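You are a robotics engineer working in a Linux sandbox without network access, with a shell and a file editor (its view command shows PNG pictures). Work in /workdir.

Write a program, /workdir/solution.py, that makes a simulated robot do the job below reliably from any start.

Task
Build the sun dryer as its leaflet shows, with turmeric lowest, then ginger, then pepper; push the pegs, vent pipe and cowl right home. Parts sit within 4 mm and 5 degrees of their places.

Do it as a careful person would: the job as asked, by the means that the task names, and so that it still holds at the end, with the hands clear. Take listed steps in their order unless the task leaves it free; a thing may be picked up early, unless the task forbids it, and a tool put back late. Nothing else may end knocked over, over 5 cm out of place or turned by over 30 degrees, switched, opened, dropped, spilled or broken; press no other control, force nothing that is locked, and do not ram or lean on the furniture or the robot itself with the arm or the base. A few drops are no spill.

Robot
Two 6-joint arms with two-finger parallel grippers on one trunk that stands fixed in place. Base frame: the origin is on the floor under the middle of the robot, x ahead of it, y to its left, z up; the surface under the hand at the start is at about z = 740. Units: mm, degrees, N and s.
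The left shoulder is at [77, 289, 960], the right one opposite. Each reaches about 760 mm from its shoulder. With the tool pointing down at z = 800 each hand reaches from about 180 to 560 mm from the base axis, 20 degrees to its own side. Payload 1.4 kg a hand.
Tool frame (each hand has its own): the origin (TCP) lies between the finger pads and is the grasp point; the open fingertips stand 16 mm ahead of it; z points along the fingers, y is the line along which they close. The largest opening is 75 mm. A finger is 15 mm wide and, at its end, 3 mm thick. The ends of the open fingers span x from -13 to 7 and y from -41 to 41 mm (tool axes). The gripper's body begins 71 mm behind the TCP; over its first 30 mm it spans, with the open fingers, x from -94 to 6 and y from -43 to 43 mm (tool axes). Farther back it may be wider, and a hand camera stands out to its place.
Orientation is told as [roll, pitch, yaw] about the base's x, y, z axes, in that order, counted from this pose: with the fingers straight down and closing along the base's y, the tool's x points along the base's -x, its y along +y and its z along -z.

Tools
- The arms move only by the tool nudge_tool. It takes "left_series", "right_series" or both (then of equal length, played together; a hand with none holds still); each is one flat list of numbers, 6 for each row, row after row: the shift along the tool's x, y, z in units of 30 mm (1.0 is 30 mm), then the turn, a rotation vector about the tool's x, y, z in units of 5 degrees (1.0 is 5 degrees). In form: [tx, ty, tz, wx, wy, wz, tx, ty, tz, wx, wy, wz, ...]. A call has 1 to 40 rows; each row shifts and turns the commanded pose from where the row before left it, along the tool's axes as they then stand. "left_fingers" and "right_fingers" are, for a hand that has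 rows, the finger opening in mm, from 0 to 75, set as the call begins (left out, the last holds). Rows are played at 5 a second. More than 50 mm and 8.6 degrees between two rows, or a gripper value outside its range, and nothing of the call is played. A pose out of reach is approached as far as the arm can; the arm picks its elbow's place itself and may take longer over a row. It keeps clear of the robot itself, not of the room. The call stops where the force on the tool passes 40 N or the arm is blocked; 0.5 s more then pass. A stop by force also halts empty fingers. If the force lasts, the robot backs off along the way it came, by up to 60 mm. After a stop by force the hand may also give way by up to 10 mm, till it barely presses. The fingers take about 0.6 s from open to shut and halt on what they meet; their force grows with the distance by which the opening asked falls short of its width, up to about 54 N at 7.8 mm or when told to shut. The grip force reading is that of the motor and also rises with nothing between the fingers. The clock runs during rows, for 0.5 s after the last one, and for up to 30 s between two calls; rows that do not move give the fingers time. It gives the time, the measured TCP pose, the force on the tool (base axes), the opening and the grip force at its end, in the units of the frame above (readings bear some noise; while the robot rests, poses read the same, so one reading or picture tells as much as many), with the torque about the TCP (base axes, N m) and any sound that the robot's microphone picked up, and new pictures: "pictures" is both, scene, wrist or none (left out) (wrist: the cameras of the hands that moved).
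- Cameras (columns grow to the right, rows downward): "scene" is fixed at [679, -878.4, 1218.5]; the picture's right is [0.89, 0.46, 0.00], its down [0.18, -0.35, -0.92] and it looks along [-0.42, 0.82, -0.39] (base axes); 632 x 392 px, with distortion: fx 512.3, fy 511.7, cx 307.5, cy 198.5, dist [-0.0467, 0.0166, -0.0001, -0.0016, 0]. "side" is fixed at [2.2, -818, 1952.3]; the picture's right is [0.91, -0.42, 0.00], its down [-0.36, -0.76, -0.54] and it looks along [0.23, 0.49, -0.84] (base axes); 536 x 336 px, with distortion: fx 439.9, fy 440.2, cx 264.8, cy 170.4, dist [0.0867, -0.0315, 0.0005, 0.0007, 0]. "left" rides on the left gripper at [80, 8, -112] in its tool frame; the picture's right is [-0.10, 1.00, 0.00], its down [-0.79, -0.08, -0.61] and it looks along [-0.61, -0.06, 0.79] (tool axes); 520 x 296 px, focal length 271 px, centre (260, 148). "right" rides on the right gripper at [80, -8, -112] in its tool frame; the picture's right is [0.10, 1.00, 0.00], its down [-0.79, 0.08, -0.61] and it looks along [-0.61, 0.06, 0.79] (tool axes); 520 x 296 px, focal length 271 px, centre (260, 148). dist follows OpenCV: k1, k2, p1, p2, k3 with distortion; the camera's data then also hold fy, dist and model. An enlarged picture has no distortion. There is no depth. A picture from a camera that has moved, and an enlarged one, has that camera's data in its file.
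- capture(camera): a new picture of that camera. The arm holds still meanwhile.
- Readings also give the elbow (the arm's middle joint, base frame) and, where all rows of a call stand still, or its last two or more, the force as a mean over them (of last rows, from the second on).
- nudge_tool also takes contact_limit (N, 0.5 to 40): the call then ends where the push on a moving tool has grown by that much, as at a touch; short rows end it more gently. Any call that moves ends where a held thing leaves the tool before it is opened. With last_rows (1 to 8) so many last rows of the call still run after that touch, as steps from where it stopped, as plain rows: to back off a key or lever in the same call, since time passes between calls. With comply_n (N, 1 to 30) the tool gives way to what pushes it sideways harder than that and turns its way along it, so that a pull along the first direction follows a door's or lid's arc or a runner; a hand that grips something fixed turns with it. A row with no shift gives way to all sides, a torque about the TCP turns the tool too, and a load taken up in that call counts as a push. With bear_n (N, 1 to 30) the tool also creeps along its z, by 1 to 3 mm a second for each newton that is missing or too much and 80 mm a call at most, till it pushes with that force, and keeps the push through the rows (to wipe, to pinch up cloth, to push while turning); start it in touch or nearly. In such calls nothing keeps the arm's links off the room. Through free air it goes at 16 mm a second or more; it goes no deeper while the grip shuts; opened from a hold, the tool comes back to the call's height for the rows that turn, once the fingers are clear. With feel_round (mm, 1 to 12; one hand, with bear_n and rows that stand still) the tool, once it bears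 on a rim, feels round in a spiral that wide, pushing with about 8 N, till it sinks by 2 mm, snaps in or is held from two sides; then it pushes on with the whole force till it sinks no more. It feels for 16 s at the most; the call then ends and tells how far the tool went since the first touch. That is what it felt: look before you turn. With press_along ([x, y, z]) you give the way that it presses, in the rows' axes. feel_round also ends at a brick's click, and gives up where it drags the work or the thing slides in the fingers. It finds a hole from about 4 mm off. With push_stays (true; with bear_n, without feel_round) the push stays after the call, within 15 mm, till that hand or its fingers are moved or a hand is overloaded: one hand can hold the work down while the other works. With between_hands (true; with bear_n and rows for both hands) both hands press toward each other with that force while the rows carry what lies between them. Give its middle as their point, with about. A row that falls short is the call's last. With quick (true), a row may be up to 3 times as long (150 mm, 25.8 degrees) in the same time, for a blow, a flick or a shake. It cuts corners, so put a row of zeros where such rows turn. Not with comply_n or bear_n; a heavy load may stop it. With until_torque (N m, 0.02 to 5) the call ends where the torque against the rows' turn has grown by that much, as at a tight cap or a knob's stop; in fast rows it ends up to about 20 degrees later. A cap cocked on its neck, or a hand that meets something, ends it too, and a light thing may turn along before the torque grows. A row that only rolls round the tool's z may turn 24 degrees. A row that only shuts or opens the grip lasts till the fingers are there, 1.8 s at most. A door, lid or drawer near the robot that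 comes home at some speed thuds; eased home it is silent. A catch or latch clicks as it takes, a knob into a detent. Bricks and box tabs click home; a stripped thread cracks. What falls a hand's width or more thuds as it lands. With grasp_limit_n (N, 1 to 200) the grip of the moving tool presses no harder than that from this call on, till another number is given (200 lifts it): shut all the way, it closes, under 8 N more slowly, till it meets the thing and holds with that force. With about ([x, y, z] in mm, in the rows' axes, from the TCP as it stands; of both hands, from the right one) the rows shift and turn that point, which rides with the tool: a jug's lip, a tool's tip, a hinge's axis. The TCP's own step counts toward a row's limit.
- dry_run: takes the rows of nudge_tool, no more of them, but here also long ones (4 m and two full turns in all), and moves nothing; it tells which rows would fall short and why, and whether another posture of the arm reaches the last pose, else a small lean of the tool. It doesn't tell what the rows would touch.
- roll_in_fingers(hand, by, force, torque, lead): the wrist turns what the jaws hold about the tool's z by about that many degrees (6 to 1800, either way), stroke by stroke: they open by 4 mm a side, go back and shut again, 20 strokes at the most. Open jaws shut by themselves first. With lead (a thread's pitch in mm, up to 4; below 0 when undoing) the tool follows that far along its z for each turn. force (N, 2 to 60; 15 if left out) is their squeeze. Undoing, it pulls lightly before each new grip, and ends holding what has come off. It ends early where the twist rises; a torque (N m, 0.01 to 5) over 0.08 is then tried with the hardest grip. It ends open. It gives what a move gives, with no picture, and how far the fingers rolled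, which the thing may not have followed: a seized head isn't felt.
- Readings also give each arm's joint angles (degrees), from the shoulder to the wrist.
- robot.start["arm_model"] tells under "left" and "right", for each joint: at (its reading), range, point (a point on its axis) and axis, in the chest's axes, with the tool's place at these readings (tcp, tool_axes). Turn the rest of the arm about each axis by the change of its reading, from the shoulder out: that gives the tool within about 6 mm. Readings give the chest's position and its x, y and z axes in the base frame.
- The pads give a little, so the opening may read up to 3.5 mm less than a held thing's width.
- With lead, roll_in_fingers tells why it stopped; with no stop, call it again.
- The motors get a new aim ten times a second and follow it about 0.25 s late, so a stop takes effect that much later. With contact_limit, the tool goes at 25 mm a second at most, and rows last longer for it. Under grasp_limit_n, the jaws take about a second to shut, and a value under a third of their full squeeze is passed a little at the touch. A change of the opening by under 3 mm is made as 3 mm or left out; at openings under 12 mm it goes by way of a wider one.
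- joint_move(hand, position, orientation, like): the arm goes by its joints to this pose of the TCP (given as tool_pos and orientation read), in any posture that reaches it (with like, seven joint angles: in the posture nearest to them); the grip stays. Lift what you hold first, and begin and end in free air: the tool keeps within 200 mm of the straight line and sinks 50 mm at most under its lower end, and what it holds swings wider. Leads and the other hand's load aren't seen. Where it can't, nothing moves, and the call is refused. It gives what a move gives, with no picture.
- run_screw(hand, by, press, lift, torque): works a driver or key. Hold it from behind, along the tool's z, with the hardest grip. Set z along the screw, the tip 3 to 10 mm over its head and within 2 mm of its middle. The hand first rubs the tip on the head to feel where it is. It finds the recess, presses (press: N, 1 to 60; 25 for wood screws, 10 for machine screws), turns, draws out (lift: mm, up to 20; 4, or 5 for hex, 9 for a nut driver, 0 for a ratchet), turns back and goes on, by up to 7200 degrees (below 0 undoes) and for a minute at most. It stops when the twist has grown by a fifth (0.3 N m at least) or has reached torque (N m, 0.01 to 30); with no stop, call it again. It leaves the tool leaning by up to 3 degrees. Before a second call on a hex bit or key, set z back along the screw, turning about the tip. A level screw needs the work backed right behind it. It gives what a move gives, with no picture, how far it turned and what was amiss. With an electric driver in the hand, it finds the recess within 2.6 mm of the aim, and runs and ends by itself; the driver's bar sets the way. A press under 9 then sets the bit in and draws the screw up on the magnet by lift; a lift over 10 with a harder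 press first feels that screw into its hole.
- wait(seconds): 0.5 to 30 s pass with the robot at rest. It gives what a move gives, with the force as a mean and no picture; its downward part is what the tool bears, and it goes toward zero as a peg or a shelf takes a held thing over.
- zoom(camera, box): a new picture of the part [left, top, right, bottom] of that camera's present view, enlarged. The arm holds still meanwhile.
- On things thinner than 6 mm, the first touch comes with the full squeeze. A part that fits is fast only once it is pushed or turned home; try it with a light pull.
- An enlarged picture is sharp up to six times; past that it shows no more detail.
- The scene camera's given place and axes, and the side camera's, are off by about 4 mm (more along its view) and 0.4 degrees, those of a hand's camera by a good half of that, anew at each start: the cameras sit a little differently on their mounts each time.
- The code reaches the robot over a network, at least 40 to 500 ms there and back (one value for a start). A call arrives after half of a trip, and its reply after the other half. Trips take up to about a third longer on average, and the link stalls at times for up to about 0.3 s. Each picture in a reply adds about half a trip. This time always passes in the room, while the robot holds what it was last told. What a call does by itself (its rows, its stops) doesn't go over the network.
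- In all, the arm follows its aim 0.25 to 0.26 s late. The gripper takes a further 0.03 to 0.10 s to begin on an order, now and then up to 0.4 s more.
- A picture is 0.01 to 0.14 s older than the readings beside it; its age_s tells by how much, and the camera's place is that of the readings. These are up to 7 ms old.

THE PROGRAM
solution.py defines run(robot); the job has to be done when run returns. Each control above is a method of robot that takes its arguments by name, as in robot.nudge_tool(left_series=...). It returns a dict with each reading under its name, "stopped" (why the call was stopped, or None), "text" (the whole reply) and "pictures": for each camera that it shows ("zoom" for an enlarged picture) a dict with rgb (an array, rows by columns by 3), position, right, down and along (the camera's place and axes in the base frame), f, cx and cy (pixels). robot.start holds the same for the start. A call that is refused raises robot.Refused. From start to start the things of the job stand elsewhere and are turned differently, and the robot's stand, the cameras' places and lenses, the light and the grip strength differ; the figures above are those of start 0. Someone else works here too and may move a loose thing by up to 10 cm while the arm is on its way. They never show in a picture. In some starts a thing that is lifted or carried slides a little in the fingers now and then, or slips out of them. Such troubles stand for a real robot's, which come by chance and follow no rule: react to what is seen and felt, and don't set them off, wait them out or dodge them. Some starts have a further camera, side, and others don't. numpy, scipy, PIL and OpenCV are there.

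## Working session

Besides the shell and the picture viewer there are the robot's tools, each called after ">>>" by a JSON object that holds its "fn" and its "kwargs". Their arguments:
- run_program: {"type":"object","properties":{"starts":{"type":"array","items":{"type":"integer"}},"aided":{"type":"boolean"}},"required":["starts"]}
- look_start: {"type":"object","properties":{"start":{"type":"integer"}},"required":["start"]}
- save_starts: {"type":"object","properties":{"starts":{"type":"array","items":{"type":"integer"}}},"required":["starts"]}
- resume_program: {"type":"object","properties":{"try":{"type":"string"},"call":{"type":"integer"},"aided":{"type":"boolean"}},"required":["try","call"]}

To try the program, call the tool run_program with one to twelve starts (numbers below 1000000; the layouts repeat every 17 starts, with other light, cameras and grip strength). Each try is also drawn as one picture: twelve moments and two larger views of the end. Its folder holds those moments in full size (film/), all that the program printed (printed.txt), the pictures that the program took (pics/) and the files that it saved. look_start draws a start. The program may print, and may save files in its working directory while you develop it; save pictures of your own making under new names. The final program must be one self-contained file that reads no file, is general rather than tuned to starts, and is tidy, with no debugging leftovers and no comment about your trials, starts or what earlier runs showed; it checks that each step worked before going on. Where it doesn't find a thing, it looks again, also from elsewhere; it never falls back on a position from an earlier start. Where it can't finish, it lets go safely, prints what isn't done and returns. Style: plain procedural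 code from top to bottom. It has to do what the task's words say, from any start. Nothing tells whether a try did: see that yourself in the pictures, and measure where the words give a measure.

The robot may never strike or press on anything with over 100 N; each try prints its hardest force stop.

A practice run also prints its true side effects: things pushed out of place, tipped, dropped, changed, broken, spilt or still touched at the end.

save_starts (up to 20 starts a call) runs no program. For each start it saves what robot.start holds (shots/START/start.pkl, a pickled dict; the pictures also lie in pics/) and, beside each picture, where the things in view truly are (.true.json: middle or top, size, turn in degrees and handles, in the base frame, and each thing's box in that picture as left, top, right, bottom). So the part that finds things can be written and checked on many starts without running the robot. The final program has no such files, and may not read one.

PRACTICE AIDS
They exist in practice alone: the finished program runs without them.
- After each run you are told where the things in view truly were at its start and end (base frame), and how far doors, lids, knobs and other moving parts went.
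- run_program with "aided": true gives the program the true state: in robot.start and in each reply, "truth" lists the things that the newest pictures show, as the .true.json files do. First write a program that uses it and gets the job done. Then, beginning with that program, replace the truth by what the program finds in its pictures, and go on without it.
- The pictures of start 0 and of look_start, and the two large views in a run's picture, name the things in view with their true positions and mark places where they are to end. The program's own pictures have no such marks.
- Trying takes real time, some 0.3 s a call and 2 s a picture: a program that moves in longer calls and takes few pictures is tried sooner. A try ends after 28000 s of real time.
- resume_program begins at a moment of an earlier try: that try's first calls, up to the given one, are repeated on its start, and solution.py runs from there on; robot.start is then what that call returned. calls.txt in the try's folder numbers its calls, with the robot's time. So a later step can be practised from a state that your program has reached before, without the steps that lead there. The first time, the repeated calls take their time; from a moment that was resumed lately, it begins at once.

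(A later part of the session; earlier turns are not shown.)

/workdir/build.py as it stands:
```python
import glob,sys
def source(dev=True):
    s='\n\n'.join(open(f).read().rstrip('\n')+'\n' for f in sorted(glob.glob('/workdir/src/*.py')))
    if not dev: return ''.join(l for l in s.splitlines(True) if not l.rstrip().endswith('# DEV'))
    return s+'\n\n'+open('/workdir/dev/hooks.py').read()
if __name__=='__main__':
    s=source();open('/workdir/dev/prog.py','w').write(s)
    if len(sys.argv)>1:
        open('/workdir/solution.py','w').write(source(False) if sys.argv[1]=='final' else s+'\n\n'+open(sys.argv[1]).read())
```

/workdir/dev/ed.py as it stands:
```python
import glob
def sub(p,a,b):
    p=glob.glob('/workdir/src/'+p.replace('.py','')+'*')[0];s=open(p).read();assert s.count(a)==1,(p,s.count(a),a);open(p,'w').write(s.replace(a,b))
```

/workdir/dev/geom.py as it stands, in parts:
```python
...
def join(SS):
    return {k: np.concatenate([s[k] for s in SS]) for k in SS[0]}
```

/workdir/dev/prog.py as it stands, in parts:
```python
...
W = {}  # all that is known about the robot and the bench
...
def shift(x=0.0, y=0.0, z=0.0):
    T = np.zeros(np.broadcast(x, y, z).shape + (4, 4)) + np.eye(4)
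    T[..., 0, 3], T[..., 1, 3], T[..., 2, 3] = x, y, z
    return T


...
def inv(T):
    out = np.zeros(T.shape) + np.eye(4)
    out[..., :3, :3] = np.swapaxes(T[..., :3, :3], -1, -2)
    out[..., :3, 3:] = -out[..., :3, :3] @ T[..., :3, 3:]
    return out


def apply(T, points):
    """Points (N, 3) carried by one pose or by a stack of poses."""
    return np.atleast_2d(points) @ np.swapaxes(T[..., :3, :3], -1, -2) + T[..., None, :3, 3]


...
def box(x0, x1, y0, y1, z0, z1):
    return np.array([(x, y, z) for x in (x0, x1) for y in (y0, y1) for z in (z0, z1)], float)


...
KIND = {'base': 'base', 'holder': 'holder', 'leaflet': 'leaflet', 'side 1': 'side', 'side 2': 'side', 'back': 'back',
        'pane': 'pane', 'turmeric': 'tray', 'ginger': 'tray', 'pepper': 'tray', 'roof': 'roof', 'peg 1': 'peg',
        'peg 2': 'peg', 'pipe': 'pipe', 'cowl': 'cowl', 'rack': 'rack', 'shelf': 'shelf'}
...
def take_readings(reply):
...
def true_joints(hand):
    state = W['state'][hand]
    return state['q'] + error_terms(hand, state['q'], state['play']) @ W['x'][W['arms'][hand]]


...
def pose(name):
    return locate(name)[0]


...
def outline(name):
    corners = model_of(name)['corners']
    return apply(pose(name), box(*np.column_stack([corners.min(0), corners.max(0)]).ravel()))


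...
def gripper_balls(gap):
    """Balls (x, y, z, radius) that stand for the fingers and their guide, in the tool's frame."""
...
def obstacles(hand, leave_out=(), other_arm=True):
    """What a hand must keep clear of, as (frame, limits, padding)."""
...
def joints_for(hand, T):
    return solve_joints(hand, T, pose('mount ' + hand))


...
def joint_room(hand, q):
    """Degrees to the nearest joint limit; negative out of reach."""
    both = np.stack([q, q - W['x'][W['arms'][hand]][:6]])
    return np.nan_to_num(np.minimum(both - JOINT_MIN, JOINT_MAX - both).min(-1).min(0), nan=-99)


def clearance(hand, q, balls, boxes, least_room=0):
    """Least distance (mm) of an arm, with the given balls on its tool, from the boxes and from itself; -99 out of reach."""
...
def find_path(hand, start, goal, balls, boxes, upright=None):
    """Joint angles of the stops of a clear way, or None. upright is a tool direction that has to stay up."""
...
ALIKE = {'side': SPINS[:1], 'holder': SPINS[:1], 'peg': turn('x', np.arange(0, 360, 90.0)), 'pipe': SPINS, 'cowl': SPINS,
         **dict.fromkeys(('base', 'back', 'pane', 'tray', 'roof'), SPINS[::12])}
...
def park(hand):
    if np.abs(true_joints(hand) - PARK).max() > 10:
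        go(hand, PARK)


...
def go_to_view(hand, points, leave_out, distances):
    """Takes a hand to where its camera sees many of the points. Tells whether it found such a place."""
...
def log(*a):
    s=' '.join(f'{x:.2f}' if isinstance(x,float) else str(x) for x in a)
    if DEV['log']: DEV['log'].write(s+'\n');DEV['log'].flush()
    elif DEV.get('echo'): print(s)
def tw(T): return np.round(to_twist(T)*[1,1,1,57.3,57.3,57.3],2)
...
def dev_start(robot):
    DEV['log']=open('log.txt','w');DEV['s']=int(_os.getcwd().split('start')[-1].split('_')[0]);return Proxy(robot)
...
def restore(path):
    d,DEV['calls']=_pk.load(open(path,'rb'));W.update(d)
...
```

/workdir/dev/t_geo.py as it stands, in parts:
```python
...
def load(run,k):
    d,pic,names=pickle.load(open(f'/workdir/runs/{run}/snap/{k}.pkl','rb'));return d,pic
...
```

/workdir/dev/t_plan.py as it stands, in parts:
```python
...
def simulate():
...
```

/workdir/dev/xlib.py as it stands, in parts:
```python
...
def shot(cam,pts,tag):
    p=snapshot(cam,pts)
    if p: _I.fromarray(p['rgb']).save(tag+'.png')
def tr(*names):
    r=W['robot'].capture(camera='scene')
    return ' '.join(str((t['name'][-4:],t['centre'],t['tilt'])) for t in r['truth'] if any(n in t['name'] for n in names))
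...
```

```bash
cd /workdir; for r in runs/04[0-6]* runs/051*; do t=$(grep 'truth peg' $r/log.txt | grep -E '897.0, 911|896.0, 91|897.0, 912' | tail -2 | grep -o 'tilt [0-9]*' | tr '\n' ' '); echo -n "L$(( ${r##*start} % 17 )):${t//tilt /}| "; done; echo; cat dev/t_plan.py | head -50; sed -n 1545,1606p runs/051_start301/log.txt | grep -v ' fit \|snap ' | cut -c1-210
```

```text
L10:90 90 | L2:0 0 | L0:0 0 | L1:0 0 | L3:0 0 | L4:90 0 | L5:0 0 | L9:0 0 | L10:90 90 | L13:0 0 | L6:| L7:| L8:| L11:0 0 | L12:| L14:| L6:90 90 | L7:0 90 | L8:0 0 | L11:0 0 | L12:0 0 | L14:0 90 | L15:90 90 | L16:0 0 | L9:0 0 | L10:90 90 | L16:| L0:0 0 | L4:90 0 | L16:0 90 | L1:0 0 | L2:0 0 | L3:0 0 | L7:| L9:| L16:0 90 | L7:0 90 | L9:0 0 | L0:0 0 | L1:0 0 | L2:0 0 | L3:0 0 | L9:0 0 | L0:0 0 | L11:0 0 | L12:0 0 | L13:0 0 | L14:0 0 | L15:90 90 | L16:0 90 | 
# usage: t_plan.py moved-thing count runs...   simulates all planning with one thing displaced
from tools import *
import prog
def fake_move(name,p):
    T=p['target'];OUT.append(f"{name[:3]}{name[-1] if name[-1] in '12' else ''}:{p['hand'][0].upper()}{p['costs']:.0f}"+('' if T['frame']=='base' else '>'))
    W['seated'].pop(name,None)
    if 'home' in T: W['seated'][name]=T['home'];put(name,'base',T['home'],spread(.3,.1))
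    elif T['frame']: put(name,T['frame'],T['seat'],spread(.3,.1))
    else: put(name,None,T['pose'],spread(.3,.1))
prog.move=fake_move
def displace(name,R):
    balls=load_balls(name,np.eye(4));boxes=[b for o in W['things'] if o!=name and W['nodes'][o]['parent']!=name for b in thing_boxes(o,pose(o))]+[(np.eye(4),np.array(u,float),0.) for u in W['unseen']]
    for _ in range(300):
        a=R.uniform(0,6.283);d=R.uniform(40,100);T=shift(d*np.cos(a),d*np.sin(a))@shift(*pose(name)[:3,3])@turn('z',R.normal(0,6))@shift(*-pose(name)[:3,3])@pose(name)
        c=apply(T[None],balls[:,:3])
        if gaps_to(c,balls[:,3],boxes)[0]>6 and c[0,:,0].min()>pose('shelf')[0,3]+10 and c[0,:,0].max()<680:
            W['nodes'][name]=dict(W['nodes'][name],pose=T);W['x'][W['nodes'][name]['at']]=0;return f'{d*np.cos(a):.0f},{d*np.sin(a):.0f}'
def simulate():
    prepare();ok=True
    for n in STEPS:
        for k in range(4):
            if n in W['seated'] and apart(W['seated'][n],W['homes'][n])[0]<1: break
            try: fake_move(n,choose_plan(n))
            except Setback: OUT.append(n+':-----');ok=False;break
        W['seated'][n]=W['homes'][n];put(n,'base',W['homes'][n],spread(.3,.1))
    return ok
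if __name__=='__main__':
  for run in sys.argv[3:]:
    for k in range(int(sys.argv[2])):
        W.clear();restore(sorted(glob.glob(f'/workdir/runs/{run}/ck_*.pkl'))[0]);OUT=[];t=time.time()
        d=displace(sys.argv[1],np.random.default_rng(k+int(run.split('start')[1]))) if sys.argv[1]!='-' else '-'
        if d is None: print(run,'no room');break
        ok=simulate();print('ok  ' if ok else 'FAIL',run[9:],'L',int(run[9:])%17,d,pose('base')[:2,3].round(),' '.join(o for o in OUT if not ok and '---' in o or '>' in o),f'{time.time()-t:.0f}s',flush=True)
  grip pepper [0.94 0.84] slid [-0.06 -0.39  0.04 -1.54 -1.27  0.65]
  [391] 672s nudge_tool left n8 30.0mm pos[290.0, 273.7, 832.4] F[-1.0, 1.0, -6.9] gap6.2 g60.2 
  [392] 674s nudge_tool left n8 36.0mm pos[293.8, 272.8, 869.8] F[1.1, -0.1, -2.7] gap6.2 g59.6 
  [393] 677s nudge_tool left n8 34.9mm pos[294.0, 272.6, 905.6] F[2.9, -1.0, -2.7] gap5.9 g60.0 
  [394] 682s nudge_tool left n20 346.5mm pos[512.1, 48.1, 886.8] F[-2.6, 1.3, -1.7] gap5.9 g59.3 
  [395] 682s zoom camera=scene box=[268, 122, 373, 188]
  [396] 682s capture camera=left
  grip pepper [0.92 0.87] slid [  5.77  -0.21   1.5   -0.72 -26.09   0.12]
  doubt 0.48 helper False
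SETBACK pepper with this grip, the place for the pepper is out of reach 
  [397] 688s nudge_tool left n17 324.2mm pos[289.5, 269.7, 905.2] F[3.1, -1.4, 0.2] gap5.9 g60.3 
  [398] 690s nudge_tool left n8 37.5mm pos[290.4, 270.9, 869.7] F[1.2, -1.5, 3.8] gap6.2 g60.1 
  [399] 693s nudge_tool left n8 35.9mm pos[286.4, 272.7, 835.0] F[1.7, -0.8, 5.1] gap6.2 g60.3 
  [400] 693s zoom camera=scene box=[173, 117, 279, 183]
  [401] 693s capture camera=left
  grip pepper [0.94 0.89] slid [ 0.98  0.65 -0.24  3.95 -3.44 -1.79]
  doubt 0.90 helper False
  [402] 697s nudge_tool left n8 32.1mm pos[296.7, 273.3, 802.5] F[1.6, -0.3, 1.3] gap6.2 g59.8 
  miss 10.63
  [403] 698s nudge_tool left n2 12.0mm pos[295.5, 271.2, 804.3] F[5.2, 1.2, -0.5] gap5.9 g60.6 
  miss 9.13
  SETBACK aside something holds the arm up
  [404] 700s nudge_tool left n3 5.9mm pos[296.2, 271.3, 803.7] F[-0.1, -0.3, -1.1] gap5.9 g60.1 
  [405] 702s nudge_tool left n9 41.8mm pos[322.8, 271.8, 819.4] F[-1.1, -0.4, -0.2] gap5.9 g59.2 
  [406] 708s nudge_tool left n21 224.6mm pos[292.3, 56.2, 831.4] F[-2.0, 1.4, -0.8] gap5.9 g59.6 
  [407] 708s zoom camera=scene box=[197, 136, 303, 202]
  [408] 708s capture camera=left
  grip pepper [0.96 0.79] slid [-3.1   0.32  3.63  0.52 33.57 -0.47]
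  doubt 0.70 helper False
  SETBACK aside with this grip, the place for the pepper is out of reach
  [409] 713s nudge_tool left n7 25.7mm pos[291.8, 56.9, 806.0] F[-1.2, 1.2, 0.7] gap5.9 g60.2 contact_limit=8
  [410] 715s nudge_tool left n7 25.0mm pos[292.3, 56.2, 782.0] F[0.4, -0.2, 2.4] gap5.9 g60.0 contact_limit=8
  [411] 716s nudge_tool left n1 2.3mm pos[292.3, 56.1, 780.4] F[2.4, 0.8, 5.4] gap5.9 g60.2 contact_limit=8
  [412] 717s nudge_tool left n1 0.7mm pos[292.2, 56.2, 780.3] F[0.7, 0.0, 4.9] gap5.9 g59.9 contact_limit=8
```

```bash
cd /workdir/dev; cat > t_roll.py <<'E'
from t_plan import *
import t_plan
_rate=prog.rate_grasps
PEN=[0]
def rate(hand,name,site,grasps,boxes,least=0.8):
    return _rate(hand,name,site,grasps,boxes,least)+PEN[0]*(ALIKE[KIND[name]][:,2,2]<0.5)[:,None]
prog.rate_grasps=rate
for run in sys.argv[1:]:
    for pen in (0,np.inf):
        PEN[0]=pen if pen==0 else 1e4
        W.clear();restore(sorted(glob.glob(f'/workdir/runs/{run}/ck_*.pkl'))[0]);t_plan.OUT=OUT=[];t=time.time()
        ok=simulate();print('ok  ' if ok else 'FAIL',run[9:],'L',int(run[9:])%17,pen,pose('base')[:2,3].round(),' '.join(o for o in OUT if 'peg' in o),f'{time.time()-t:.0f}s',flush=True)
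E
cd ..; python3 build.py; cd dev; (python3 t_roll.py 041_start214 043_start227 051_start304 051_start305 > /tmp/a.txt 2>&1 &  python3 t_roll.py 043_start228 043_start235 041_start208 > /tmp/b.txt 2>&1; wait); cat /tmp/a.txt /tmp/b.txt | cut -c1-200; ls ../runs | grep -E '^04[013]' | tr '\n' ' '
```

```text
ok   214 L 10 0 [463.  -4.] peg2:L46> peg1:L34 peg2:L33 9s
ok   214 L 10 inf [463.  -4.] peg2:L55> peg1:L37 peg2:L42 9s
ok   227 L 6 0 [ 461. -132.] peg1:R35 peg2:R34 9s
ok   227 L 6 inf [ 461. -132.] peg2:R31> peg1:R37 peg2:R17 10s
ok   304 L 15 0 [489.   2.] peg1:R35 peg2:L34 8s
ok   304 L 15 inf [489.   2.] peg1:L37 peg2:R37 7s
ok   305 L 16 0 [398. -27.] peg1:L30> peg1:L15 peg2:R35 14s
ok   305 L 16 inf [398. -27.] peg1:L36> peg2:R64> peg1:L20 peg2:L25 14s
ok   228 L 7 0 [ 474. -128.] peg1:L17 peg2:R35 8s
ok   228 L 7 inf [ 474. -128.] peg1:R36> peg2:L32> peg1:R20 peg2:L16 10s
ok   235 L 14 0 [425.   5.] peg1:L15 peg2:R36 9s
ok   235 L 14 inf [425.   5.] peg1:L15 peg2:R36 8s
ok   208 L 4 0 [ 424. -139.] peg2:R49> peg1:R37 peg2:R34 11s
ok   208 L 4 inf [ 424. -139.] peg1:R55> peg2:R30> peg1:R39 peg2:R15 13s
040_start129 040_start138 041_start204 041_start205 041_start207 041_start208 041_start209 041_start213 041_start214 041_start217 043_start227 043_start228 043_start229 043_start232 043_start233 043_start235 043_start236 043_start237 
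```

```bash
cd /workdir/dev; python3 - <<'E'
from ed import sub
sub('65_sites',"""    costs = 50 / (np.maximum(room, 0) + 2) + 12 / (np.maximum(gaps - least, 0) + 1) + site['cost']
""","""    rolled_over = ALIKE[KIND[name]][:, 2, 2, None] < 0.5
    costs = 50 / (np.maximum(room, 0) + 2) + 12 / (np.maximum(gaps - least, 0) + 1) + 40 * rolled_over + site['cost']
""")
E
cd ..; python3 build.py; sed -n 520,578p runs/051_start302/log.txt | grep -v ' fit \|snap ' | cut -c1-200; echo ......; sed -n 2425,2460p runs/051_start304/log.txt | grep -v 'snap ' | cut -c1-160
```

```text
  held misfit 0.63 0.32
  lead [ 0.02  0.5   2.76  0.23 -0.21 -0.79]
  [109] 186s nudge_tool left n3 0.0mm pos[339.8, 171.6, 756.4] F[-0.91, -0.1, 3.44] gap61.5 g0.0 left_fingers=62.0
  [110] 187s nudge_tool left n3 19.9mm pos[341.1, 171.2, 774.6] F[0.1, 0.3, -1.8] gap61.5 g0.1 
  [111] 189s nudge_tool left n4 24.4mm pos[339.8, 172.5, 798.2] F[-0.7, 0.6, -2.0] gap61.5 g0.1 
  [112] 189s zoom camera=left box=[137, 3, 358, 129]
  [113] 189s zoom camera=scene box=[201, 153, 306, 218]
  result cowl [0.96 0.76] (np.float64(0.4959648026626018), np.float64(0.04229264712205884))
    truth cowl in base [-350.84  -99.64   13.84] est [-351.22 -101.39   14.47] yaw 26.00 est 59.60 tilt 0 [740.0, 769.0] [48.0, 48.0, 29.0]
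PLAN side 1 right 27.82 base [  -5.74   -0.    148.19 -171.68    0.    -54.13]
== checkpoint side 1 call 113 cpu 25 wall 250
  [114] 195s nudge_tool left n25 469.4mm pos[295.4, 461.7, 1118.9] F[0.4, 0.5, -2.4] gap61.5 g0.0 
  [115] 202s nudge_tool right n35 353.5mm pos[579.3, -375.1, 962.5] F[-5.7, -2.4, -2.8] gap49.8 g0.1 right_fingers=50.0
  [116] 202s capture camera=scene
  [117] 202s capture camera=right
  [118] 202s zoom camera=right box=[154, 54, 377, 181]
  [119] 202s zoom camera=scene box=[277, 191, 420, 279]
  place side 1 [0.77 0.87] (np.float64(0.5419690968417362), np.float64(0.16588095420190407))
    truth side 1 in base [226.94  70.91  92.11] est [227.52  71.69  92.21] yaw -84.00 est -84.20 tilt 0 [752.0, 912.0] [26.0, 140.0, 160.0]
  [120] 205s nudge_tool right n3 7.1mm pos[581.8, -375.7, 961.5] F[-7.8, -2.1, -1.9] gap49.8 g0.1 
  [121] 207s nudge_tool right n9 40.3mm pos[562.5, -383.0, 933.9] F[2.8, -0.5, 6.2] gap49.8 g0.5 
  miss 13.79
  [122] 208s nudge_tool right n3 19.9mm pos[565.1, -382.9, 931.8] F[1.4, 1.6, 11.7] gap49.4 g0.1 
  miss 11.38
SETBACK side 1 something holds the arm up 
  lead [-11.9  -10.69   5.07   2.17  -3.22   0.35]
  [123] 210s nudge_tool right n4 16.8mm pos[563.9, -383.6, 933.9] F[-4.6, -0.9, 2.6] gap49.8 g0.1 
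......
    truth peg 2 in base [ 83.31   0.62 163.85] est [-105.78   -2.03  175.57] yaw 91.00 est -80.50 tilt 90 [897.0, 911.0] [47.0, 14.0, 14.0]
PLAN peg 2 left 16.43 base [ -21.13    8.13   -0.    -41.77  100.85 -100.85]
== checkpoint peg 2 call 607 cpu 52 wall 1552
  [608] 1025s nudge_tool left n21 64.8mm pos[472.3, 156.7, 990.6] F[-0.8, -0.1, -0.2] gap25.7 g0.1 left_fingers=26.0
  [609] 1025s capture camera=scene
  [610] 1025s capture camera=left
      fit scene f473 shelf m0.70 n319 w0.3 d0.2mm 0.0deg
      fit scene f473 base m0.87 n211 w0.2 d0.3mm 0.0deg
      fit scene f473 holder m0.92 n127 w0.1 d0.1mm 0.0deg
      fit scene f473 side 1 m0.62 n75 w0.1 d0.3mm 0.0deg
      fit scene f473 side 2 m0.85 n53 w0.1 d0.0mm 0.0deg
      fit scene f473 pane m0.67 n51 w0.1 d0.1mm 0.0deg
      fit scene f473 roof m0.82 n247 w0.1 d0.3mm 0.0deg
      fit scene f473 turmeric m0.36 n22 w0.3 d0.2mm 0.1deg
      fit scene f473 leaflet m0.71 n363 w0.2 d0.3mm 0.1deg
      fit scene f473 pipe m0.28 n79 w0.1 d0.4mm 0.1deg
      fit scene f473 cowl m0.90 n55 w0.2 d0.1mm 0.0deg
      fit scene f473 ginger m0.71 n18 w0.2 d0.1mm 0.1deg
      fit left f271 shelf m0.33 n30 w0.4 d0.3mm 0.0deg
      fit left f271 base m0.95 n16 w0.5 d0.2mm 0.0deg
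      fit left f271 side 1 m0.71 n54 w0.3 d0.1mm 0.0deg
      fit left f271 side 2 m0.99 n86 w0.4 d0.4mm 0.0deg
      fit left f271 pane m0.39 n20 w0.4 d0.6mm 0.2deg
      fit left f271 roof m0.86 n291 w0.4 d0.2mm 0.0deg
      fit left f271 pepper m0.24 n29 w0.5 d0.1mm 0.1deg
      fit left f271 leaflet m0.89 n198 w0.4 d0.4mm 0.1deg
  ODD pipe [0.28]
  [611] 1025s zoom camera=scene box=[177, 221, 282, 286]
      fit scene f2816 pipe m0.13 n151 w1.2 d0.3mm 0.0deg
      fit scene f2816 pipe m0.64 n156 w23.7 d26.3mm 2.6deg
  place pipe [0.64] (np.float64(25.046171098895957), np.float64(2.483385823468437))
SETBACK peg 2 the pipe was not where it had been seen 
  lead [0. 0. 0. 0. 0. 0.]
```

```bash
cd /workdir; sed -n 2290,2425p runs/051_start304/log.txt | grep -v 'snap \| fit ' | cut -c1-190
```

```text
  [575] 978s nudge_tool left n3 0.0mm pos[292.3, 90.0, 768.1] F[0.44, -0.45, -0.17] gap16.7 g52.1 grasp_limit_n=200 left_fingers=0.0
  [576] 980s nudge_tool left n3 16.8mm pos[293.5, 90.9, 784.3] F[0.0, -0.9, -2.7] gap16.7 g51.6 
  [577] 981s nudge_tool left n5 28.0mm pos[292.8, 91.6, 812.0] F[0.0, 1.4, -1.6] gap16.7 g51.7 
  [578] 981s zoom camera=left box=[139, 61, 328, 168]
  [579] 981s zoom camera=scene box=[308, 184, 414, 249]
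  grip peg 2 [0.96 0.91] slid [ 0.32  0.41 -0.06  1.93  1.49  1.03]
  [580] 987s nudge_tool left n19 140.7mm pos[333.3, 105.7, 944.7] F[1.9, -2.7, 0.2] gap16.7 g52.0 
  [581] 991s nudge_tool left n15 160.1mm pos[469.2, 141.8, 992.0] F[1.7, -1.0, 0.9] gap16.7 g52.2 
  [582] 993s nudge_tool left n9 42.3mm pos[470.2, 133.2, 953.0] F[-0.5, 0.5, 1.9] gap16.7 g52.0 
  [583] 993s zoom camera=scene box=[215, 117, 320, 183]
  [584] 993s zoom camera=left box=[102, 15, 317, 137]
  grip peg 2 [0.86 0.96] slid [ 1.14  0.49  0.08  2.   -0.31  0.59]
  doubt 0.53 helper False
  [585] 996s nudge_tool left n7 24.4mm pos[469.7, 132.6, 928.0] F[0.1, -0.1, 1.3] gap16.7 g52.3 
  miss 1.36
  [586] 997s nudge_tool left n1 3.9mm pos[469.5, 134.8, 930.4] F[-1.0, 0.8, -0.7] gap16.7 g52.2 
  miss 1.69
  [587] 998s nudge_tool left n1 3.2mm pos[469.3, 132.3, 929.8] F[-1.1, -0.1, 1.5] gap16.7 g51.8 
  miss 0.78
  [588] 998s zoom camera=scene box=[215, 123, 320, 188]
  [589] 998s zoom camera=left box=[116, 44, 312, 156]
  grip peg 2 [0.9  0.84] slid [ 1.22  0.36 -0.26  1.33 -0.58  0.38]
  doubt 0.54 helper False
    truth peg 2 in base [-118.41    0.99  181.39] est [-118.29    0.72  182.34] yaw -89.00 est -87.90 tilt 91 [914.0, 929.0] [47.0, 14.0, 14.0]
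== checkpoint hover peg 2 call 589 cpu 50 wall 1505
  miss 0.80
  miss 17.07
  [590] 1001s nudge_tool left n3 17.5mm pos[468.3, 129.8, 912.6] F[0.1, -0.4, 1.8] gap16.7 g51.6 
  miss 0.80
  [591] 1002s nudge_tool left n1 2.6mm pos[470.3, 129.1, 915.0] F[-3.3, 1.8, -0.1] gap16.7 g51.6 
  miss 2.79
  [592] 1003s nudge_tool left n1 4.0mm pos[469.1, 128.6, 912.9] F[0.3, -0.6, 0.8] gap16.7 g51.9 
  miss 0.41
  [593] 1004s nudge_tool left n1 3.3mm pos[469.9, 124.7, 913.8] F[1.0, 0.1, 3.1] gap16.7 g51.8 contact_limit=16
  at [-0.21 10.    0.47] lag -0.26 [-1.03 -0.28  0.71 -0.18  0.29  0.18]
  [594] 1005s nudge_tool left n1 4.0mm pos[468.1, 121.6, 911.7] F[0.3, 0.7, 2.4] gap16.7 g52.1 contact_limit=16
  at [-0.13  6.    0.48] lag 0.75 [ 1.56  0.77 -0.24  0.01 -0.03  0.23]
  [595] 1006s nudge_tool left n2 4.8mm pos[468.2, 119.1, 911.9] F[-1.2, 2.7, -0.5] gap16.7 g51.5 contact_limit=16
  at [-0.04  2.    0.49] lag 2.26 [ 1.34  2.28 -0.24 -0.47  0.05  0.12]
  [596] 1007s nudge_tool left n2 5.9mm pos[468.4, 117.2, 911.8] F[-1.6, 4.5, 0.2] gap16.7 g52.3 contact_limit=16
  at [0.  0.  0.5] lag 2.37 [ 1.37  2.38 -0.04 -0.51  0.29  0.35]
  [597] 1007s zoom camera=scene box=[216, 126, 322, 191]
  [598] 1007s zoom camera=left box=[136, 60, 326, 169]
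  grip peg 2 [0.93 0.66] slid [ 3.09  0.34 -0.02  0.87 -7.41  0.68]
  doubt 0.73 helper False
  held misfit 3.80 6.57
  lead [-0.97 -5.63 -0.21  1.4  -0.24 -0.72]
  [599] 1009s nudge_tool left n2 5.7mm pos[468.2, 118.3, 911.8] F[0.6, 0.9, 0.5] gap16.7 g52.3 
  [600] 1011s nudge_tool left n3 0.0mm pos[467.9, 117.9, 911.6] F[-0.75, 1.64, 0.43] gap24.8 g0.5 left_fingers=25.0
  [601] 1013s nudge_tool left n3 21.0mm pos[469.0, 120.3, 930.2] F[1.9, -2.6, -0.1] gap24.7 g0.0  || heard: thud
  [602] 1014s nudge_tool left n3 23.4mm pos[467.2, 118.5, 954.2] F[-0.4, 0.3, -2.6] gap24.7 g0.1 
  [603] 1014s zoom camera=left box=[122, 0, 326, 116]
  [604] 1014s zoom camera=scene box=[216, 127, 321, 192]
  [605] 1018s nudge_tool left n11 56.3mm pos[427.7, 144.1, 955.4] F[1.1, -0.5, -1.1] gap11.8 g0.1 left_fingers=12.0
  [606] 1018s zoom camera=left box=[188, 33, 332, 115]
  [607] 1018s zoom camera=scene box=[216, 127, 321, 192]
  result peg 2 [0.21 0.7 ] (np.float64(11.903419086038364), np.float64(21.045293783392886))
    truth peg 2 in base [ 83.31   0.62 163.85] est [-105.78   -2.03  175.57] yaw 91.00 est -80.50 tilt 90 [897.0, 911.0] [47.0, 14.0, 14.0]
```

```bash
cd /workdir; python3 - <<'E'
import glob,re
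rows=[]
for f in sorted(glob.glob('runs/04[0-6]*/log.txt')+glob.glob('runs/051*/log.txt')):
    cur=None
    for l in open(f):
        if l.startswith('PLAN'):
            cur=None
            if l.startswith('PLAN peg') and ' base ' in l:
                v=[float(x) for x in l[l.index('[')+1:l.index(']')].split()]
                cur=dict(f=f[5:17],x=abs(v[0]+9)<0.01 and abs(v[1])>1,held=[],lag=[],t=None,thud=0);rows.append(cur)
        if cur is None: continue
        if 'held misfit' in l: cur['held'].append(tuple(round(float(x),1) for x in l.split()[2:4]))
        if l.startswith('  at ['): cur['lag'].append(float(l.split('lag')[1].split()[0]))
        if 'thud' in l: cur['thud']=1
        if l.startswith('  pinch ') and cur['t'] is None: cur['t']=round(float(l.split()[2]),1)
print(len(rows))
for x in (True,False):
    print('x grasp' if x else 'other',' '.join(f"{r['t']}{r['held']}{'THUD '+r['f'] if r['thud'] else ''}".replace(' ','') for r in rows if r['x']==x))
E
```

```text
96
x grasp 14.4[(0.6,0.2)] 15.4[(1.6,2.1)] 16.1[(3.4,1.8)] 14.2[(1.1,0.6)] 13.7[(0.3,2.7)] 15.7[(2.2,0.4)] 15.2[(1.6,0.4)] 14.1[(1.5,1.7)] None[] 12.0[(2.1,2.1)] 15.7[(1.6,0.3)] 17.6[(1.6,0.5)] 13.4[(0.8,0.8)] None[] 20.4[(2.2,3.6)] 12.7[(1.6,0.5)] 13.8[(0.9,0.3)] 13.4[(0.8,0.1)] 13.4[(1.5,2.3)] 19.3[(1.1,1.0)] 14.3[(0.6,0.1)] 16.1[(2.8,0.2)] 14.1[(0.5,1.1)] 16.4[(2.4,0.6)] 13.8[(2.5,1.3)] None[] 16.8[(3.3,0.6)] 12.6[(1.1,0.7)] 20.2[(1.5,0.4)] 14.3[(1.3,0.4)] None[(3.8,6.6)]THUD051_start304 14.8[(1.2,0.7)]
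other 8.8[(1.5,0.8)] 13.1[(2.2,1.1)] 8.5[(0.8,0.3)] 10.5[(2.4,0.9)] 22.4[(3.7,0.4)] 14.3[(0.9,1.1)] 9.5[(1.9,0.6)] None[] 13.0[(0.9,0.6)] 9.4[(1.5,1.2)] 9.6[(1.8,1.8)] 7.7[(1.3,0.5)] 7.2[(0.7,0.5)] 7.4[(0.8,1.5)] 9.8[(1.8,0.8)] 7.0[(0.7,0.4)] 19.2[(0.5,0.9)] 8.8[(1.2,0.8)] 10.4[(2.1,0.3)] 8.7[(0.9,0.6)] 12.1[(5.3,0.6)] 9.4[(2.7,1.1)] 8.2[(0.9,0.3)] 8.3[(0.6,0.6)] 7.8[(0.6,1.6)] 8.1[(0.6,0.1)] 8.8[(1.4,1.1)] 18.7[(0.7,0.7)] 14.6[(1.2,0.7)] 9.8[(2.0,0.3)] 7.7[(0.9,0.7)] 9.6[(1.7,0.6)] 8.8[(0.5,0.3)] 10.1[(2.2,0.5)] 8.1[(1.0,0.6)] 8.4[(1.7,0.8)] None[(1.4,1.7)] None[(1.2,1.7)] None[(1.4,1.9)] None[] None[(1.2,2.1)] None[(0.8,2.2)] None[] None[] 7.5[(0.8,1.5)] 18.3[(0.9,0.8)] 14.1[(0.8,0.2)] 7.8[(1.1,0.5)] 8.7[(1.1,1.3)] 7.4[(0.8,1.3)] None[] 8.6[(1.1,0.9)] 8.6[(0.6,0.3)] 9.0[(1.5,1.0)] 9.4[(3.5,1.1)] 9.8[(1.6,0.6)] 14.7[(1.0,0.1)] 10.4[(2.5,0.2)] 8.3[(1.1,0.9)] 9.9[(1.7,0.4)] 8.8[(1.3,0.3)] None[] 10.9[(4.8,2.1)] 9.8[(1.7,0.2)]
```

```bash
cd /workdir/dev; python3 - <<'E'
from ed import sub
sub('80_skills',"return mm < 6 and degrees < 25","return mm < min(6, 22 - site.get('short', 0)) and degrees < 25")
sub('65_sites',"home=home, pose=T, cost=short / 4,","home=home, pose=T, short=short, cost=short / 4,")
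E
cd ..; cat > dev/x3.py <<'E'
exec(open('/workdir/dev/xlib.py').read())
def run(robot):
    W['robot']=robot=dev_start(robot)
    d=_pk.load(open('/workdir/runs/051_start302/snap/119.pkl','rb'))[0];W.update(d);take_readings(robot.start)
    pts=outline('side 1');print(tr('side'))
    for c in('right','scene'): shot(c,apply(pose('side 1'),box(-60,60,-60,60,110,220)),c)
    print(tw(inv(pose('side 1'))@pose('right')),W['state']['right']['q'],true_joints('right'))
    print(clearance('right',true_joints('right')[None],gripper_balls(50),obstacles('right'),-20))
    park('left') ; 
    if go_to_view('left',apply(pose('side 1'),box(-60,60,-60,60,110,220)),[],(250,600)): shot('left',apply(pose('side 1'),box(-60,60,-60,60,110,220)),'left')
E
python3 build.py dev/x3.py; grep -n '^PLAN side 1' runs/051_start302/log.txt | cut -c1-200; ls runs/051_start302/snap | sort -n | sed -n '28,42p' | tr '\n' ' '
```

```text
534:PLAN side 1 right 27.82 base [  -5.74   -0.    148.19 -171.68    0.    -54.13]
708:PLAN side 1 right 29.06 base [  -5.74   -0.    148.19 -171.68    0.    -54.13]
59.pkl 59b.pkl 66.pkl 66b.pkl 71.pkl 71b.pkl 75.pkl 75b.pkl 77.pkl 77b.pkl 83.pkl 83b.pkl 91.pkl 91b.pkl 94.pkl 
```

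>>> {"fn": "resume_program", "kwargs": {"try": "051_start302", "call": 121, "aided": true}}

```text
start 302: the program ran to its end; ended at 218 s after 6 calls; force stops 0; side effects: sd side is still touched; picture: runs/052_start302/film.png
truly, at the start (base frame, mm): slate dryer base middle [480.0, -173.0, 760.0], turned -84.0 degrees; dryer side middle [575.0, -391.0, 832.0], turned -84.0 degrees; dryer side middle [580.0, -441.0, 832.0], turned 96.0 degrees; black back panel middle [587.0, -506.0, 814.0], turned 6.0 degrees; turmeric tray middle [281.0, 64.0, 749.0], turned -27.0 degrees; ginger tray middle [457.0, 67.0, 749.0], turned -92.0 degrees; pepper tray middle [391.0, 298.0, 749.0], turned -106.0 degrees; framed front pane middle [592.0, -556.0, 814.0], turned 6.0 degrees; glazed dryer roof middle [386.0, -447.0, 754.0], turned -80.0 degrees; roof peg middle [273.0, -159.0, 747.0], turned -80.0 degrees; roof peg middle [272.0, -264.0, 747.0], turned -123.0 degrees; black vent pipe middle [565.0, 11.0, 754.0], turned -173.0 degrees; vent cowl middle [548.0, 217.0, 754.0], turned -33.0 degrees; red handwheel middle [310.0, 425.0, 748.0], turned -90.0 degrees; wing nut middle [315.0, 515.0, 749.0], turned -120.0 degrees; press beam middle [400.0, 495.0, 750.0], turned -90.0 degrees
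truly, at the end (base frame, mm): slate dryer base middle [480.0, -173.0, 760.0], turned -84.0 degrees; dryer side middle [575.0, -394.0, 832.0], turned -84.0 degrees; dryer side middle [580.0, -441.0, 832.0], turned 96.0 degrees; black back panel middle [587.0, -506.0, 814.0], turned 6.0 degrees; turmeric tray middle [281.0, 64.0, 749.0], turned -27.0 degrees; ginger tray middle [457.0, 67.0, 749.0], turned -92.0 degrees; pepper tray middle [391.0, 298.0, 749.0], turned -106.0 degrees; framed front pane middle [592.0, -556.0, 814.0], turned 6.0 degrees; glazed dryer roof middle [386.0, -447.0, 754.0], turned -80.0 degrees; roof peg middle [273.0, -159.0, 747.0], turned -80.0 degrees; roof peg middle [272.0, -264.0, 747.0], turned -123.0 degrees; black vent pipe middle [257.0, 298.0, 754.0], turned 113.0 degrees; vent cowl middle [343.0, 165.0, 754.0], turned 26.0 degrees; panel holder middle [583.0, -471.0, 756.0], turned -84.0 degrees; sun dryer leaflet middle [735.0, -3.0, 873.0], turned -95.0 degrees
('side', [576.0, -394.0, 832.0], 2) ('side', [580.0, -441.0, 832.0], 0)
[ -1.   -11.52 177.11 168.5    0.84  57.69] [  6.41  54.99  49.2   75.59 128.9  -91.22] [  6.27  56.07  48.87  78.82 127.72 -89.19]
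[0.3]
```

```bash
cd /workdir; ls runs/052_start302/*.png; python3 - <<'E'
from PIL import Image
import os
fs=[f for f in ('runs/052_start302/right.png','runs/052_start302/scene.png') if os.path.exists(f)]
m=Image.new('RGB',(1160,400))
x=0
for f in fs:
    i=Image.open(f);m.paste(i,(x,0));x+=i.size[0]
m.save('/tmp/m.png')
E
sed -n 708,745p runs/051_start302/log.txt | grep -v 'snap \| fit ' | cut -c1-170
```

```text
runs/052_start302/film.png
runs/052_start302/left.png
runs/052_start302/right.png
runs/052_start302/scene.png
PLAN side 1 right 29.06 base [  -5.74   -0.    148.19 -171.68    0.    -54.13]
== checkpoint side 1 call 156 cpu 33 wall 352
  [157] 308s nudge_tool right n35 372.6mm pos[569.6, -350.6, 938.3] F[-5.9, -1.8, -0.8] gap49.8 g0.2 right_fingers=50.0
  [158] 308s capture camera=scene
  [159] 308s capture camera=right
  [160] 308s zoom camera=right box=[124, 7, 379, 152]
  [161] 308s zoom camera=scene box=[277, 191, 420, 279]
  place side 1 [0.83 0.89] (np.float64(0.5823306192314452), np.float64(0.11226427665540221))
    truth side 1 in base [226.99  72.07  92.11] est [227.33  72.18  92.32] yaw -84.00 est -84.20 tilt 0 [752.0, 912.0] [26.0, 140.0, 160.0]
  [162] 311s nudge_tool right n8 34.3mm pos[575.3, -379.1, 922.1] F[0.9, 0.8, -0.7] gap49.8 g0.0 
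  miss 0.59
  [163] 311s zoom camera=right box=[115, 34, 397, 194]
```

View /tmp/m.png

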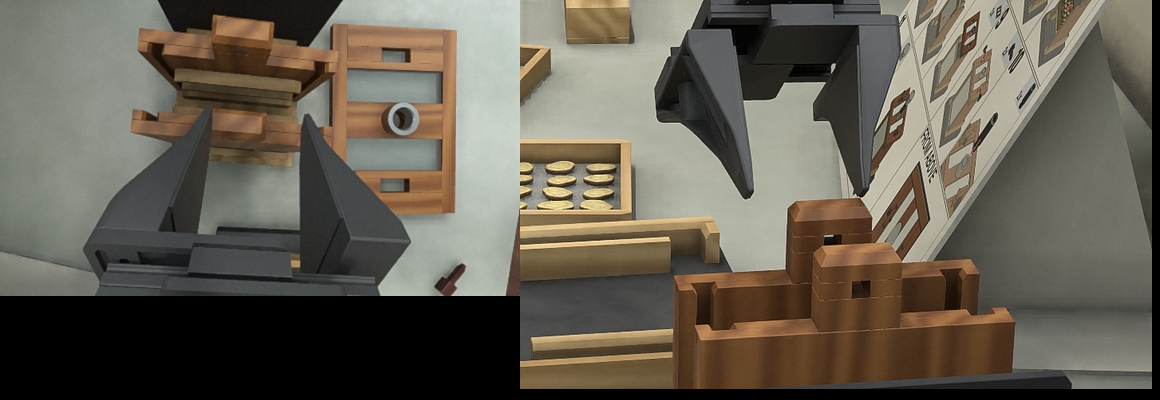

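```bash
cd /workdir/dev; cat > /tmp/t.py <<'E'
import sys;sys.path.insert(0,'/workdir/dev')
from tools import *
import pickle
d=pickle.load(open('/workdir/runs/051_start302/snap/119.pkl','rb'))[0];W.update(d)
print(W['state']['right']['q'],true_joints('right'),joint_room('right',true_joints('right')))
plan=W['grip'];g=plan['poses']
P=np.array([shift(z=up) @ pose('side 1') @ g @ shift(z=-back) for back, up in ((65, 0), (45, 25), (25, 45), (0, 60), (45, 0), (0, 42),(0,18))])
q=joints_for('right',P);print(q,joint_room('right',q));print([tw(inv(p)@pose('right')) for p in P])
p=find_path('right',true_joints('right'),q[-1],gripper_balls(50),obstacles('right'));print(np.array(p))
E
python3 /tmp/t.py; cat ../src/30_filter.py | sed -n 1,169p | grep -n "def take_readings" -A22
```

```text
[  6.44  58.18  35.07  82.22 125.73 -91.07] [  6.27  59.26  34.74  85.5  124.56 -89.03] 2.4966521609044463
[[ 10.51  63.44  27.75  93.4  124.71 -84.19]
 [  9.19  63.67  25.27  94.74 124.8  -85.79]
 [  7.87  62.9   25.91  93.94 124.88 -87.4 ]
 [  6.21  60.31  32.23  89.07 124.94 -89.41]
 [  9.19  60.16  37.84  85.67 124.8  -85.79]
 [  6.21  58.6   39.62  83.38 124.94 -89.42]
 [  6.21  57.93  46.35  77.32 124.94 -89.42]] [-5.4  -6.74 -5.94 -1.07  2.33  4.62 10.68]
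[array([31.53, -5.44, 18.  ,  1.84, -0.36,  1.64]), array([17.24, -5.52, 18.51,  1.84, -0.36,  1.64]), array([ 5.8 , -5.58, 14.92,  1.84, -0.36,  1.64]), array([-2.77, -5.63,  2.23,  1.84, -0.36,  1.64]), array([31.53, -5.44, -2.  ,  1.84, -0.36,  1.64]), array([  7.52,  -5.57, -12.54,   1.84,  -0.36,   1.64]), array([ 21.24,  -5.5 , -32.23,   1.84,  -0.36,   1.64])]
[[  6.27  59.26  34.74  85.5  124.56 -89.03]
 [  6.21  59.56  35.06  86.99 124.94 -89.42]
 [  6.21  57.93  46.35  77.32 124.94 -89.42]]
78:def take_readings(reply):
79-    for hand in HANDS:
80-        if hand + '_tool_pos' not in reply:
81-            continue
82-        roll, pitch, yaw = reply[hand + '_orientation']
83-        read = shift(*reply[hand + '_tool_pos']) @ turn('z', yaw) @ turn('y', pitch) @ turn('x', roll) @ DOWN
84-        coarse = np.delete(reply[hand + '_joint angles'], 2)
85-        q = solve_joints(hand, read, nominal_mount(hand))
86-        if not np.abs(q - coarse).max() < 1:
87-            q = coarse
88-        old = W['state'].get(hand, dict(q=q, play=0.0))
89-        set_state(hand, dict(read=read, q=q, play=turret_play(old, q), gap=reply[hand + '_finger_gap'],
90-                             force=np.array(reply[hand + '_ft_force'])))
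91-
92-
93-def turret_play(state, q):
94-    """Where the first joint stands in its backlash, from -1 to 1, after a move to q."""
95-    return np.clip(state['play'] - (q[0] - state['q'][0]) / ARM_MEAN[11], -1, 1)
96-
97-
98-def set_state(hand, state):
99-    if hand in W['state'] and np.abs(state['q'] - W['state'][hand]['q']).max() > 3:
100-        put(hand, 'arm', np.eye(4), TOOL_SLACK)
```

```bash
cd /workdir/dev; cat > /tmp/t.py <<'E'
import sys;sys.path.insert(0,'/workdir/dev')
from tools import *
import pickle
restore('/workdir/runs/051_start302/ck_0113_side1.pkl')
print('ck',W['state']['right']['q'],W['trail']['right'],tw(inv(W['state']['right']['read'])@W['aim']['right']))
for k in ('116','117','118','119'):
    d=pickle.load(open(f'/workdir/runs/051_start302/snap/{k}.pkl','rb'))[0];W.update(d)
    g=W['grip']['poses'];P=np.array([shift(z=up) @ pose('side 1') @ g @ shift(z=-back) for back, up in ((0, 60), (45, 0), (0, 42))])
    print(k,W['state']['right']['q'],true_joints('right'),[tw(inv(p)@pose('right')) for p in P],joint_room('right',joints_for('right',P)))
E
python3 /tmp/t.py; grep -n 'nudge_tool right' ../runs/051_start302/log.txt | head -12 | cut -c1-260
```

```text
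ck [-34.81 -10.63  85.26  70.07  90.72   0.32] [-0.04 -0.15  0.1   0.24  0.28 -0.26] [ 0.2   0.2   0.47 -0.    0.1  -0.  ]
4:  [2] 4s nudge_tool right n7 40.0mm pos[230.8, -496.2, 1002.4] F[-2.4, 1.4, -1.8] gap75.0 g0.0 contact_limit=20
6:  [4] 11s nudge_tool right n14 147.9mm pos[307.2, -468.9, 1123.3] F[0.1, -0.3, -0.5] gap75.0 g0.0 
23:  [21] 56s nudge_tool right n30 73.4mm pos[358.9, -440.7, 1122.8] F[1.8, -0.9, 1.3] gap11.8 g0.1 right_fingers=12.0
25:  [23] 59s nudge_tool right n13 118.7mm pos[384.6, -327.0, 1114.5] F[2.1, 1.6, 1.9] gap11.8 g0.1 right_fingers=12.0
27:  [25] 62s nudge_tool right n13 132.9mm pos[369.7, -198.7, 1130.5] F[1.7, 1.1, 0.0] gap11.8 g0.1 right_fingers=12.0
29:  [27] 66s nudge_tool right n15 263.3mm pos[372.5, 49.7, 1060.2] F[-2.0, -2.7, -2.8] gap11.8 g0.0 right_fingers=12.0
31:  [29] 70s nudge_tool right n13 131.6mm pos[482.5, -17.0, 1041.2] F[-4.9, -4.3, -3.2] gap11.8 g0.0 right_fingers=12.0
33:  [31] 76s nudge_tool right n29 220.4mm pos[340.2, -170.8, 1044.5] F[2.9, 2.1, 2.8] gap11.8 g0.0 right_fingers=12.0
35:  [33] 81s nudge_tool right n20 171.8mm pos[329.7, -6.2, 1074.5] F[-1.7, -1.7, -2.1] gap11.8 g0.1 right_fingers=12.0
37:  [35] 87s nudge_tool right n26 505.3mm pos[301.0, -469.6, 1120.2] F[-1.2, -0.1, -2.9] gap11.8 g0.0 
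537:  [115] 202s nudge_tool right n35 353.5mm pos[579.3, -375.1, 962.5] F[-5.7, -2.4, -2.8] gap49.8 g0.1 right_fingers=50.0
571:  [120] 205s nudge_tool right n3 7.1mm pos[581.8, -375.7, 961.5] F[-7.8, -2.1, -1.9] gap49.8 g0.1 Traceback (most recent call last):
  File "/tmp/t.py", line 7, in <module>
    d=pickle.load(open(f'/workdir/runs/051_start302/snap/{k}.pkl','rb'))[0];W.update(d)
                  ~~~~^^^^^^^^^^^^^^^^^^^^^^^^^^^^^^^^^^^^^^^^^^^^^^^^^
FileNotFoundError: [Errno 2] No such file or directory: '/workdir/runs/051_start302/snap/116.pkl'
```

```bash
cd /workdir/dev; sed -i "s/for k in ('116','117','118','119'):/for k in ('117','117b','119','119b'):/" /tmp/t.py; ls ../runs/051_start302/snap | grep '^11' | tr '\n' ' '; python3 /tmp/t.py; sed -n 537,571p ../runs/051_start302/log.txt | grep 'fit' | cut -c1-100 | head -40
```

```text
113.pkl 113b.pkl 117.pkl 117b.pkl 119.pkl 119b.pkl ck [-34.81 -10.63  85.26  70.07  90.72   0.32] [-0.04 -0.15  0.1   0.24  0.28 -0.26] [ 0.2   0.2   0.47 -0.    0.1  -0.  ]
117 [  6.44  58.18  35.07  82.22 125.73 -91.07] [  6.22  59.05  35.46  85.07 124.62 -89.13] [array([-2.74, -5.39,  1.73,  1.49, -0.39,  1.34]), array([31.58, -5.18, -2.48,  1.49, -0.39,  1.34]), array([  7.55,  -5.33, -13.03,   1.49,  -0.39,   1.34])] [0.3  3.43 5.69]
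117b [  6.44  58.18  35.07  82.22 125.73 -91.07] [  6.22  59.06  35.45  85.07 124.62 -89.13] [array([-2.72, -5.34,  1.71,  1.5 , -0.39,  1.35]), array([31.61, -5.13, -2.5 ,  1.5 , -0.39,  1.35]), array([  7.58,  -5.27, -13.06,   1.5 ,  -0.39,   1.35])] [0.27 3.4  5.66]
119 [  6.44  58.18  35.07  82.22 125.73 -91.07] [  6.27  59.26  34.74  85.5  124.56 -89.03] [array([-2.77, -5.63,  2.23,  1.84, -0.36,  1.64]), array([31.53, -5.44, -2.  ,  1.84, -0.36,  1.64]), array([  7.52,  -5.57, -12.54,   1.84,  -0.36,   1.64])] [-1.07  2.33  4.62]
119b [  6.44  58.18  35.07  82.22 125.73 -91.07] [  6.27  59.26  34.74  85.5  124.56 -89.03] [array([-2.77, -5.63,  2.23,  1.84, -0.36,  1.64]), array([31.53, -5.44, -2.  ,  1.84, -0.36,  1.64]), array([  7.52,  -5.57, -12.54,   1.84,  -0.36,   1.64])] [-1.07  2.33  4.62]
      fit scene f512 shelf m0.62 n266 w0.2 d0.6mm 0.1deg
      fit scene f512 base m0.89 n296 w0.1 d0.0mm 0.0deg
      fit scene f512 holder m0.94 n277 w0.2 d0.2mm 0.0deg
      fit scene f512 side 2 m0.91 n129 w0.1 d0.2mm 0.0deg
      fit scene f512 back m0.95 n133 w0.2 d0.1mm 0.0deg
      fit scene f512 pane m0.96 n203 w0.2 d0.1mm 0.0deg
      fit scene f512 roof m0.97 n403 w0.1 d0.1mm 0.0deg
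      fit scene f512 ginger m0.81 n85 w0.1 d0.1mm 0.0deg
      fit scene f512 pepper m0.88 n90 w0.1 d0.2mm 0.0deg
      fit scene f512 turmeric m0.90 n124 w0.1 d0.1mm 0.0deg
      fit scene f512 leaflet m0.58 n164 w0.2 d0.5mm 0.0deg
      fit scene f512 pipe m0.85 n22 w0.1 d0.0mm 0.0deg
      fit scene f512 cowl m0.73 n63 w0.1 d0.3mm 0.0deg
      fit scene f512 peg 1 m0.85 n28 w0.1 d0.0mm 0.0deg
      fit scene f512 peg 2 m0.89 n24 w0.1 d0.0mm 0.0deg
      fit right f271 base m1.00 n40 w0.5 d0.8mm 0.0deg
      fit right f271 holder m0.98 n111 w0.4 d1.2mm 0.1deg
      fit right f271 side 2 m0.88 n491 w0.6 d0.5mm 0.3deg
      fit right f271 back m1.00 n43 w0.4 d1.1mm 0.1deg
      fit right f271 roof m0.96 n494 w0.3 d1.9mm 0.3deg
      fit right f271 peg 1 m0.97 n35 w0.4 d0.3mm 0.2deg
      fit right f632 side 1 m0.77 n175 w1.8 d0.6mm 0.1deg
      fit scene f2255 side 1 m0.87 n167 w0.7 d0.4mm 0.1deg
```

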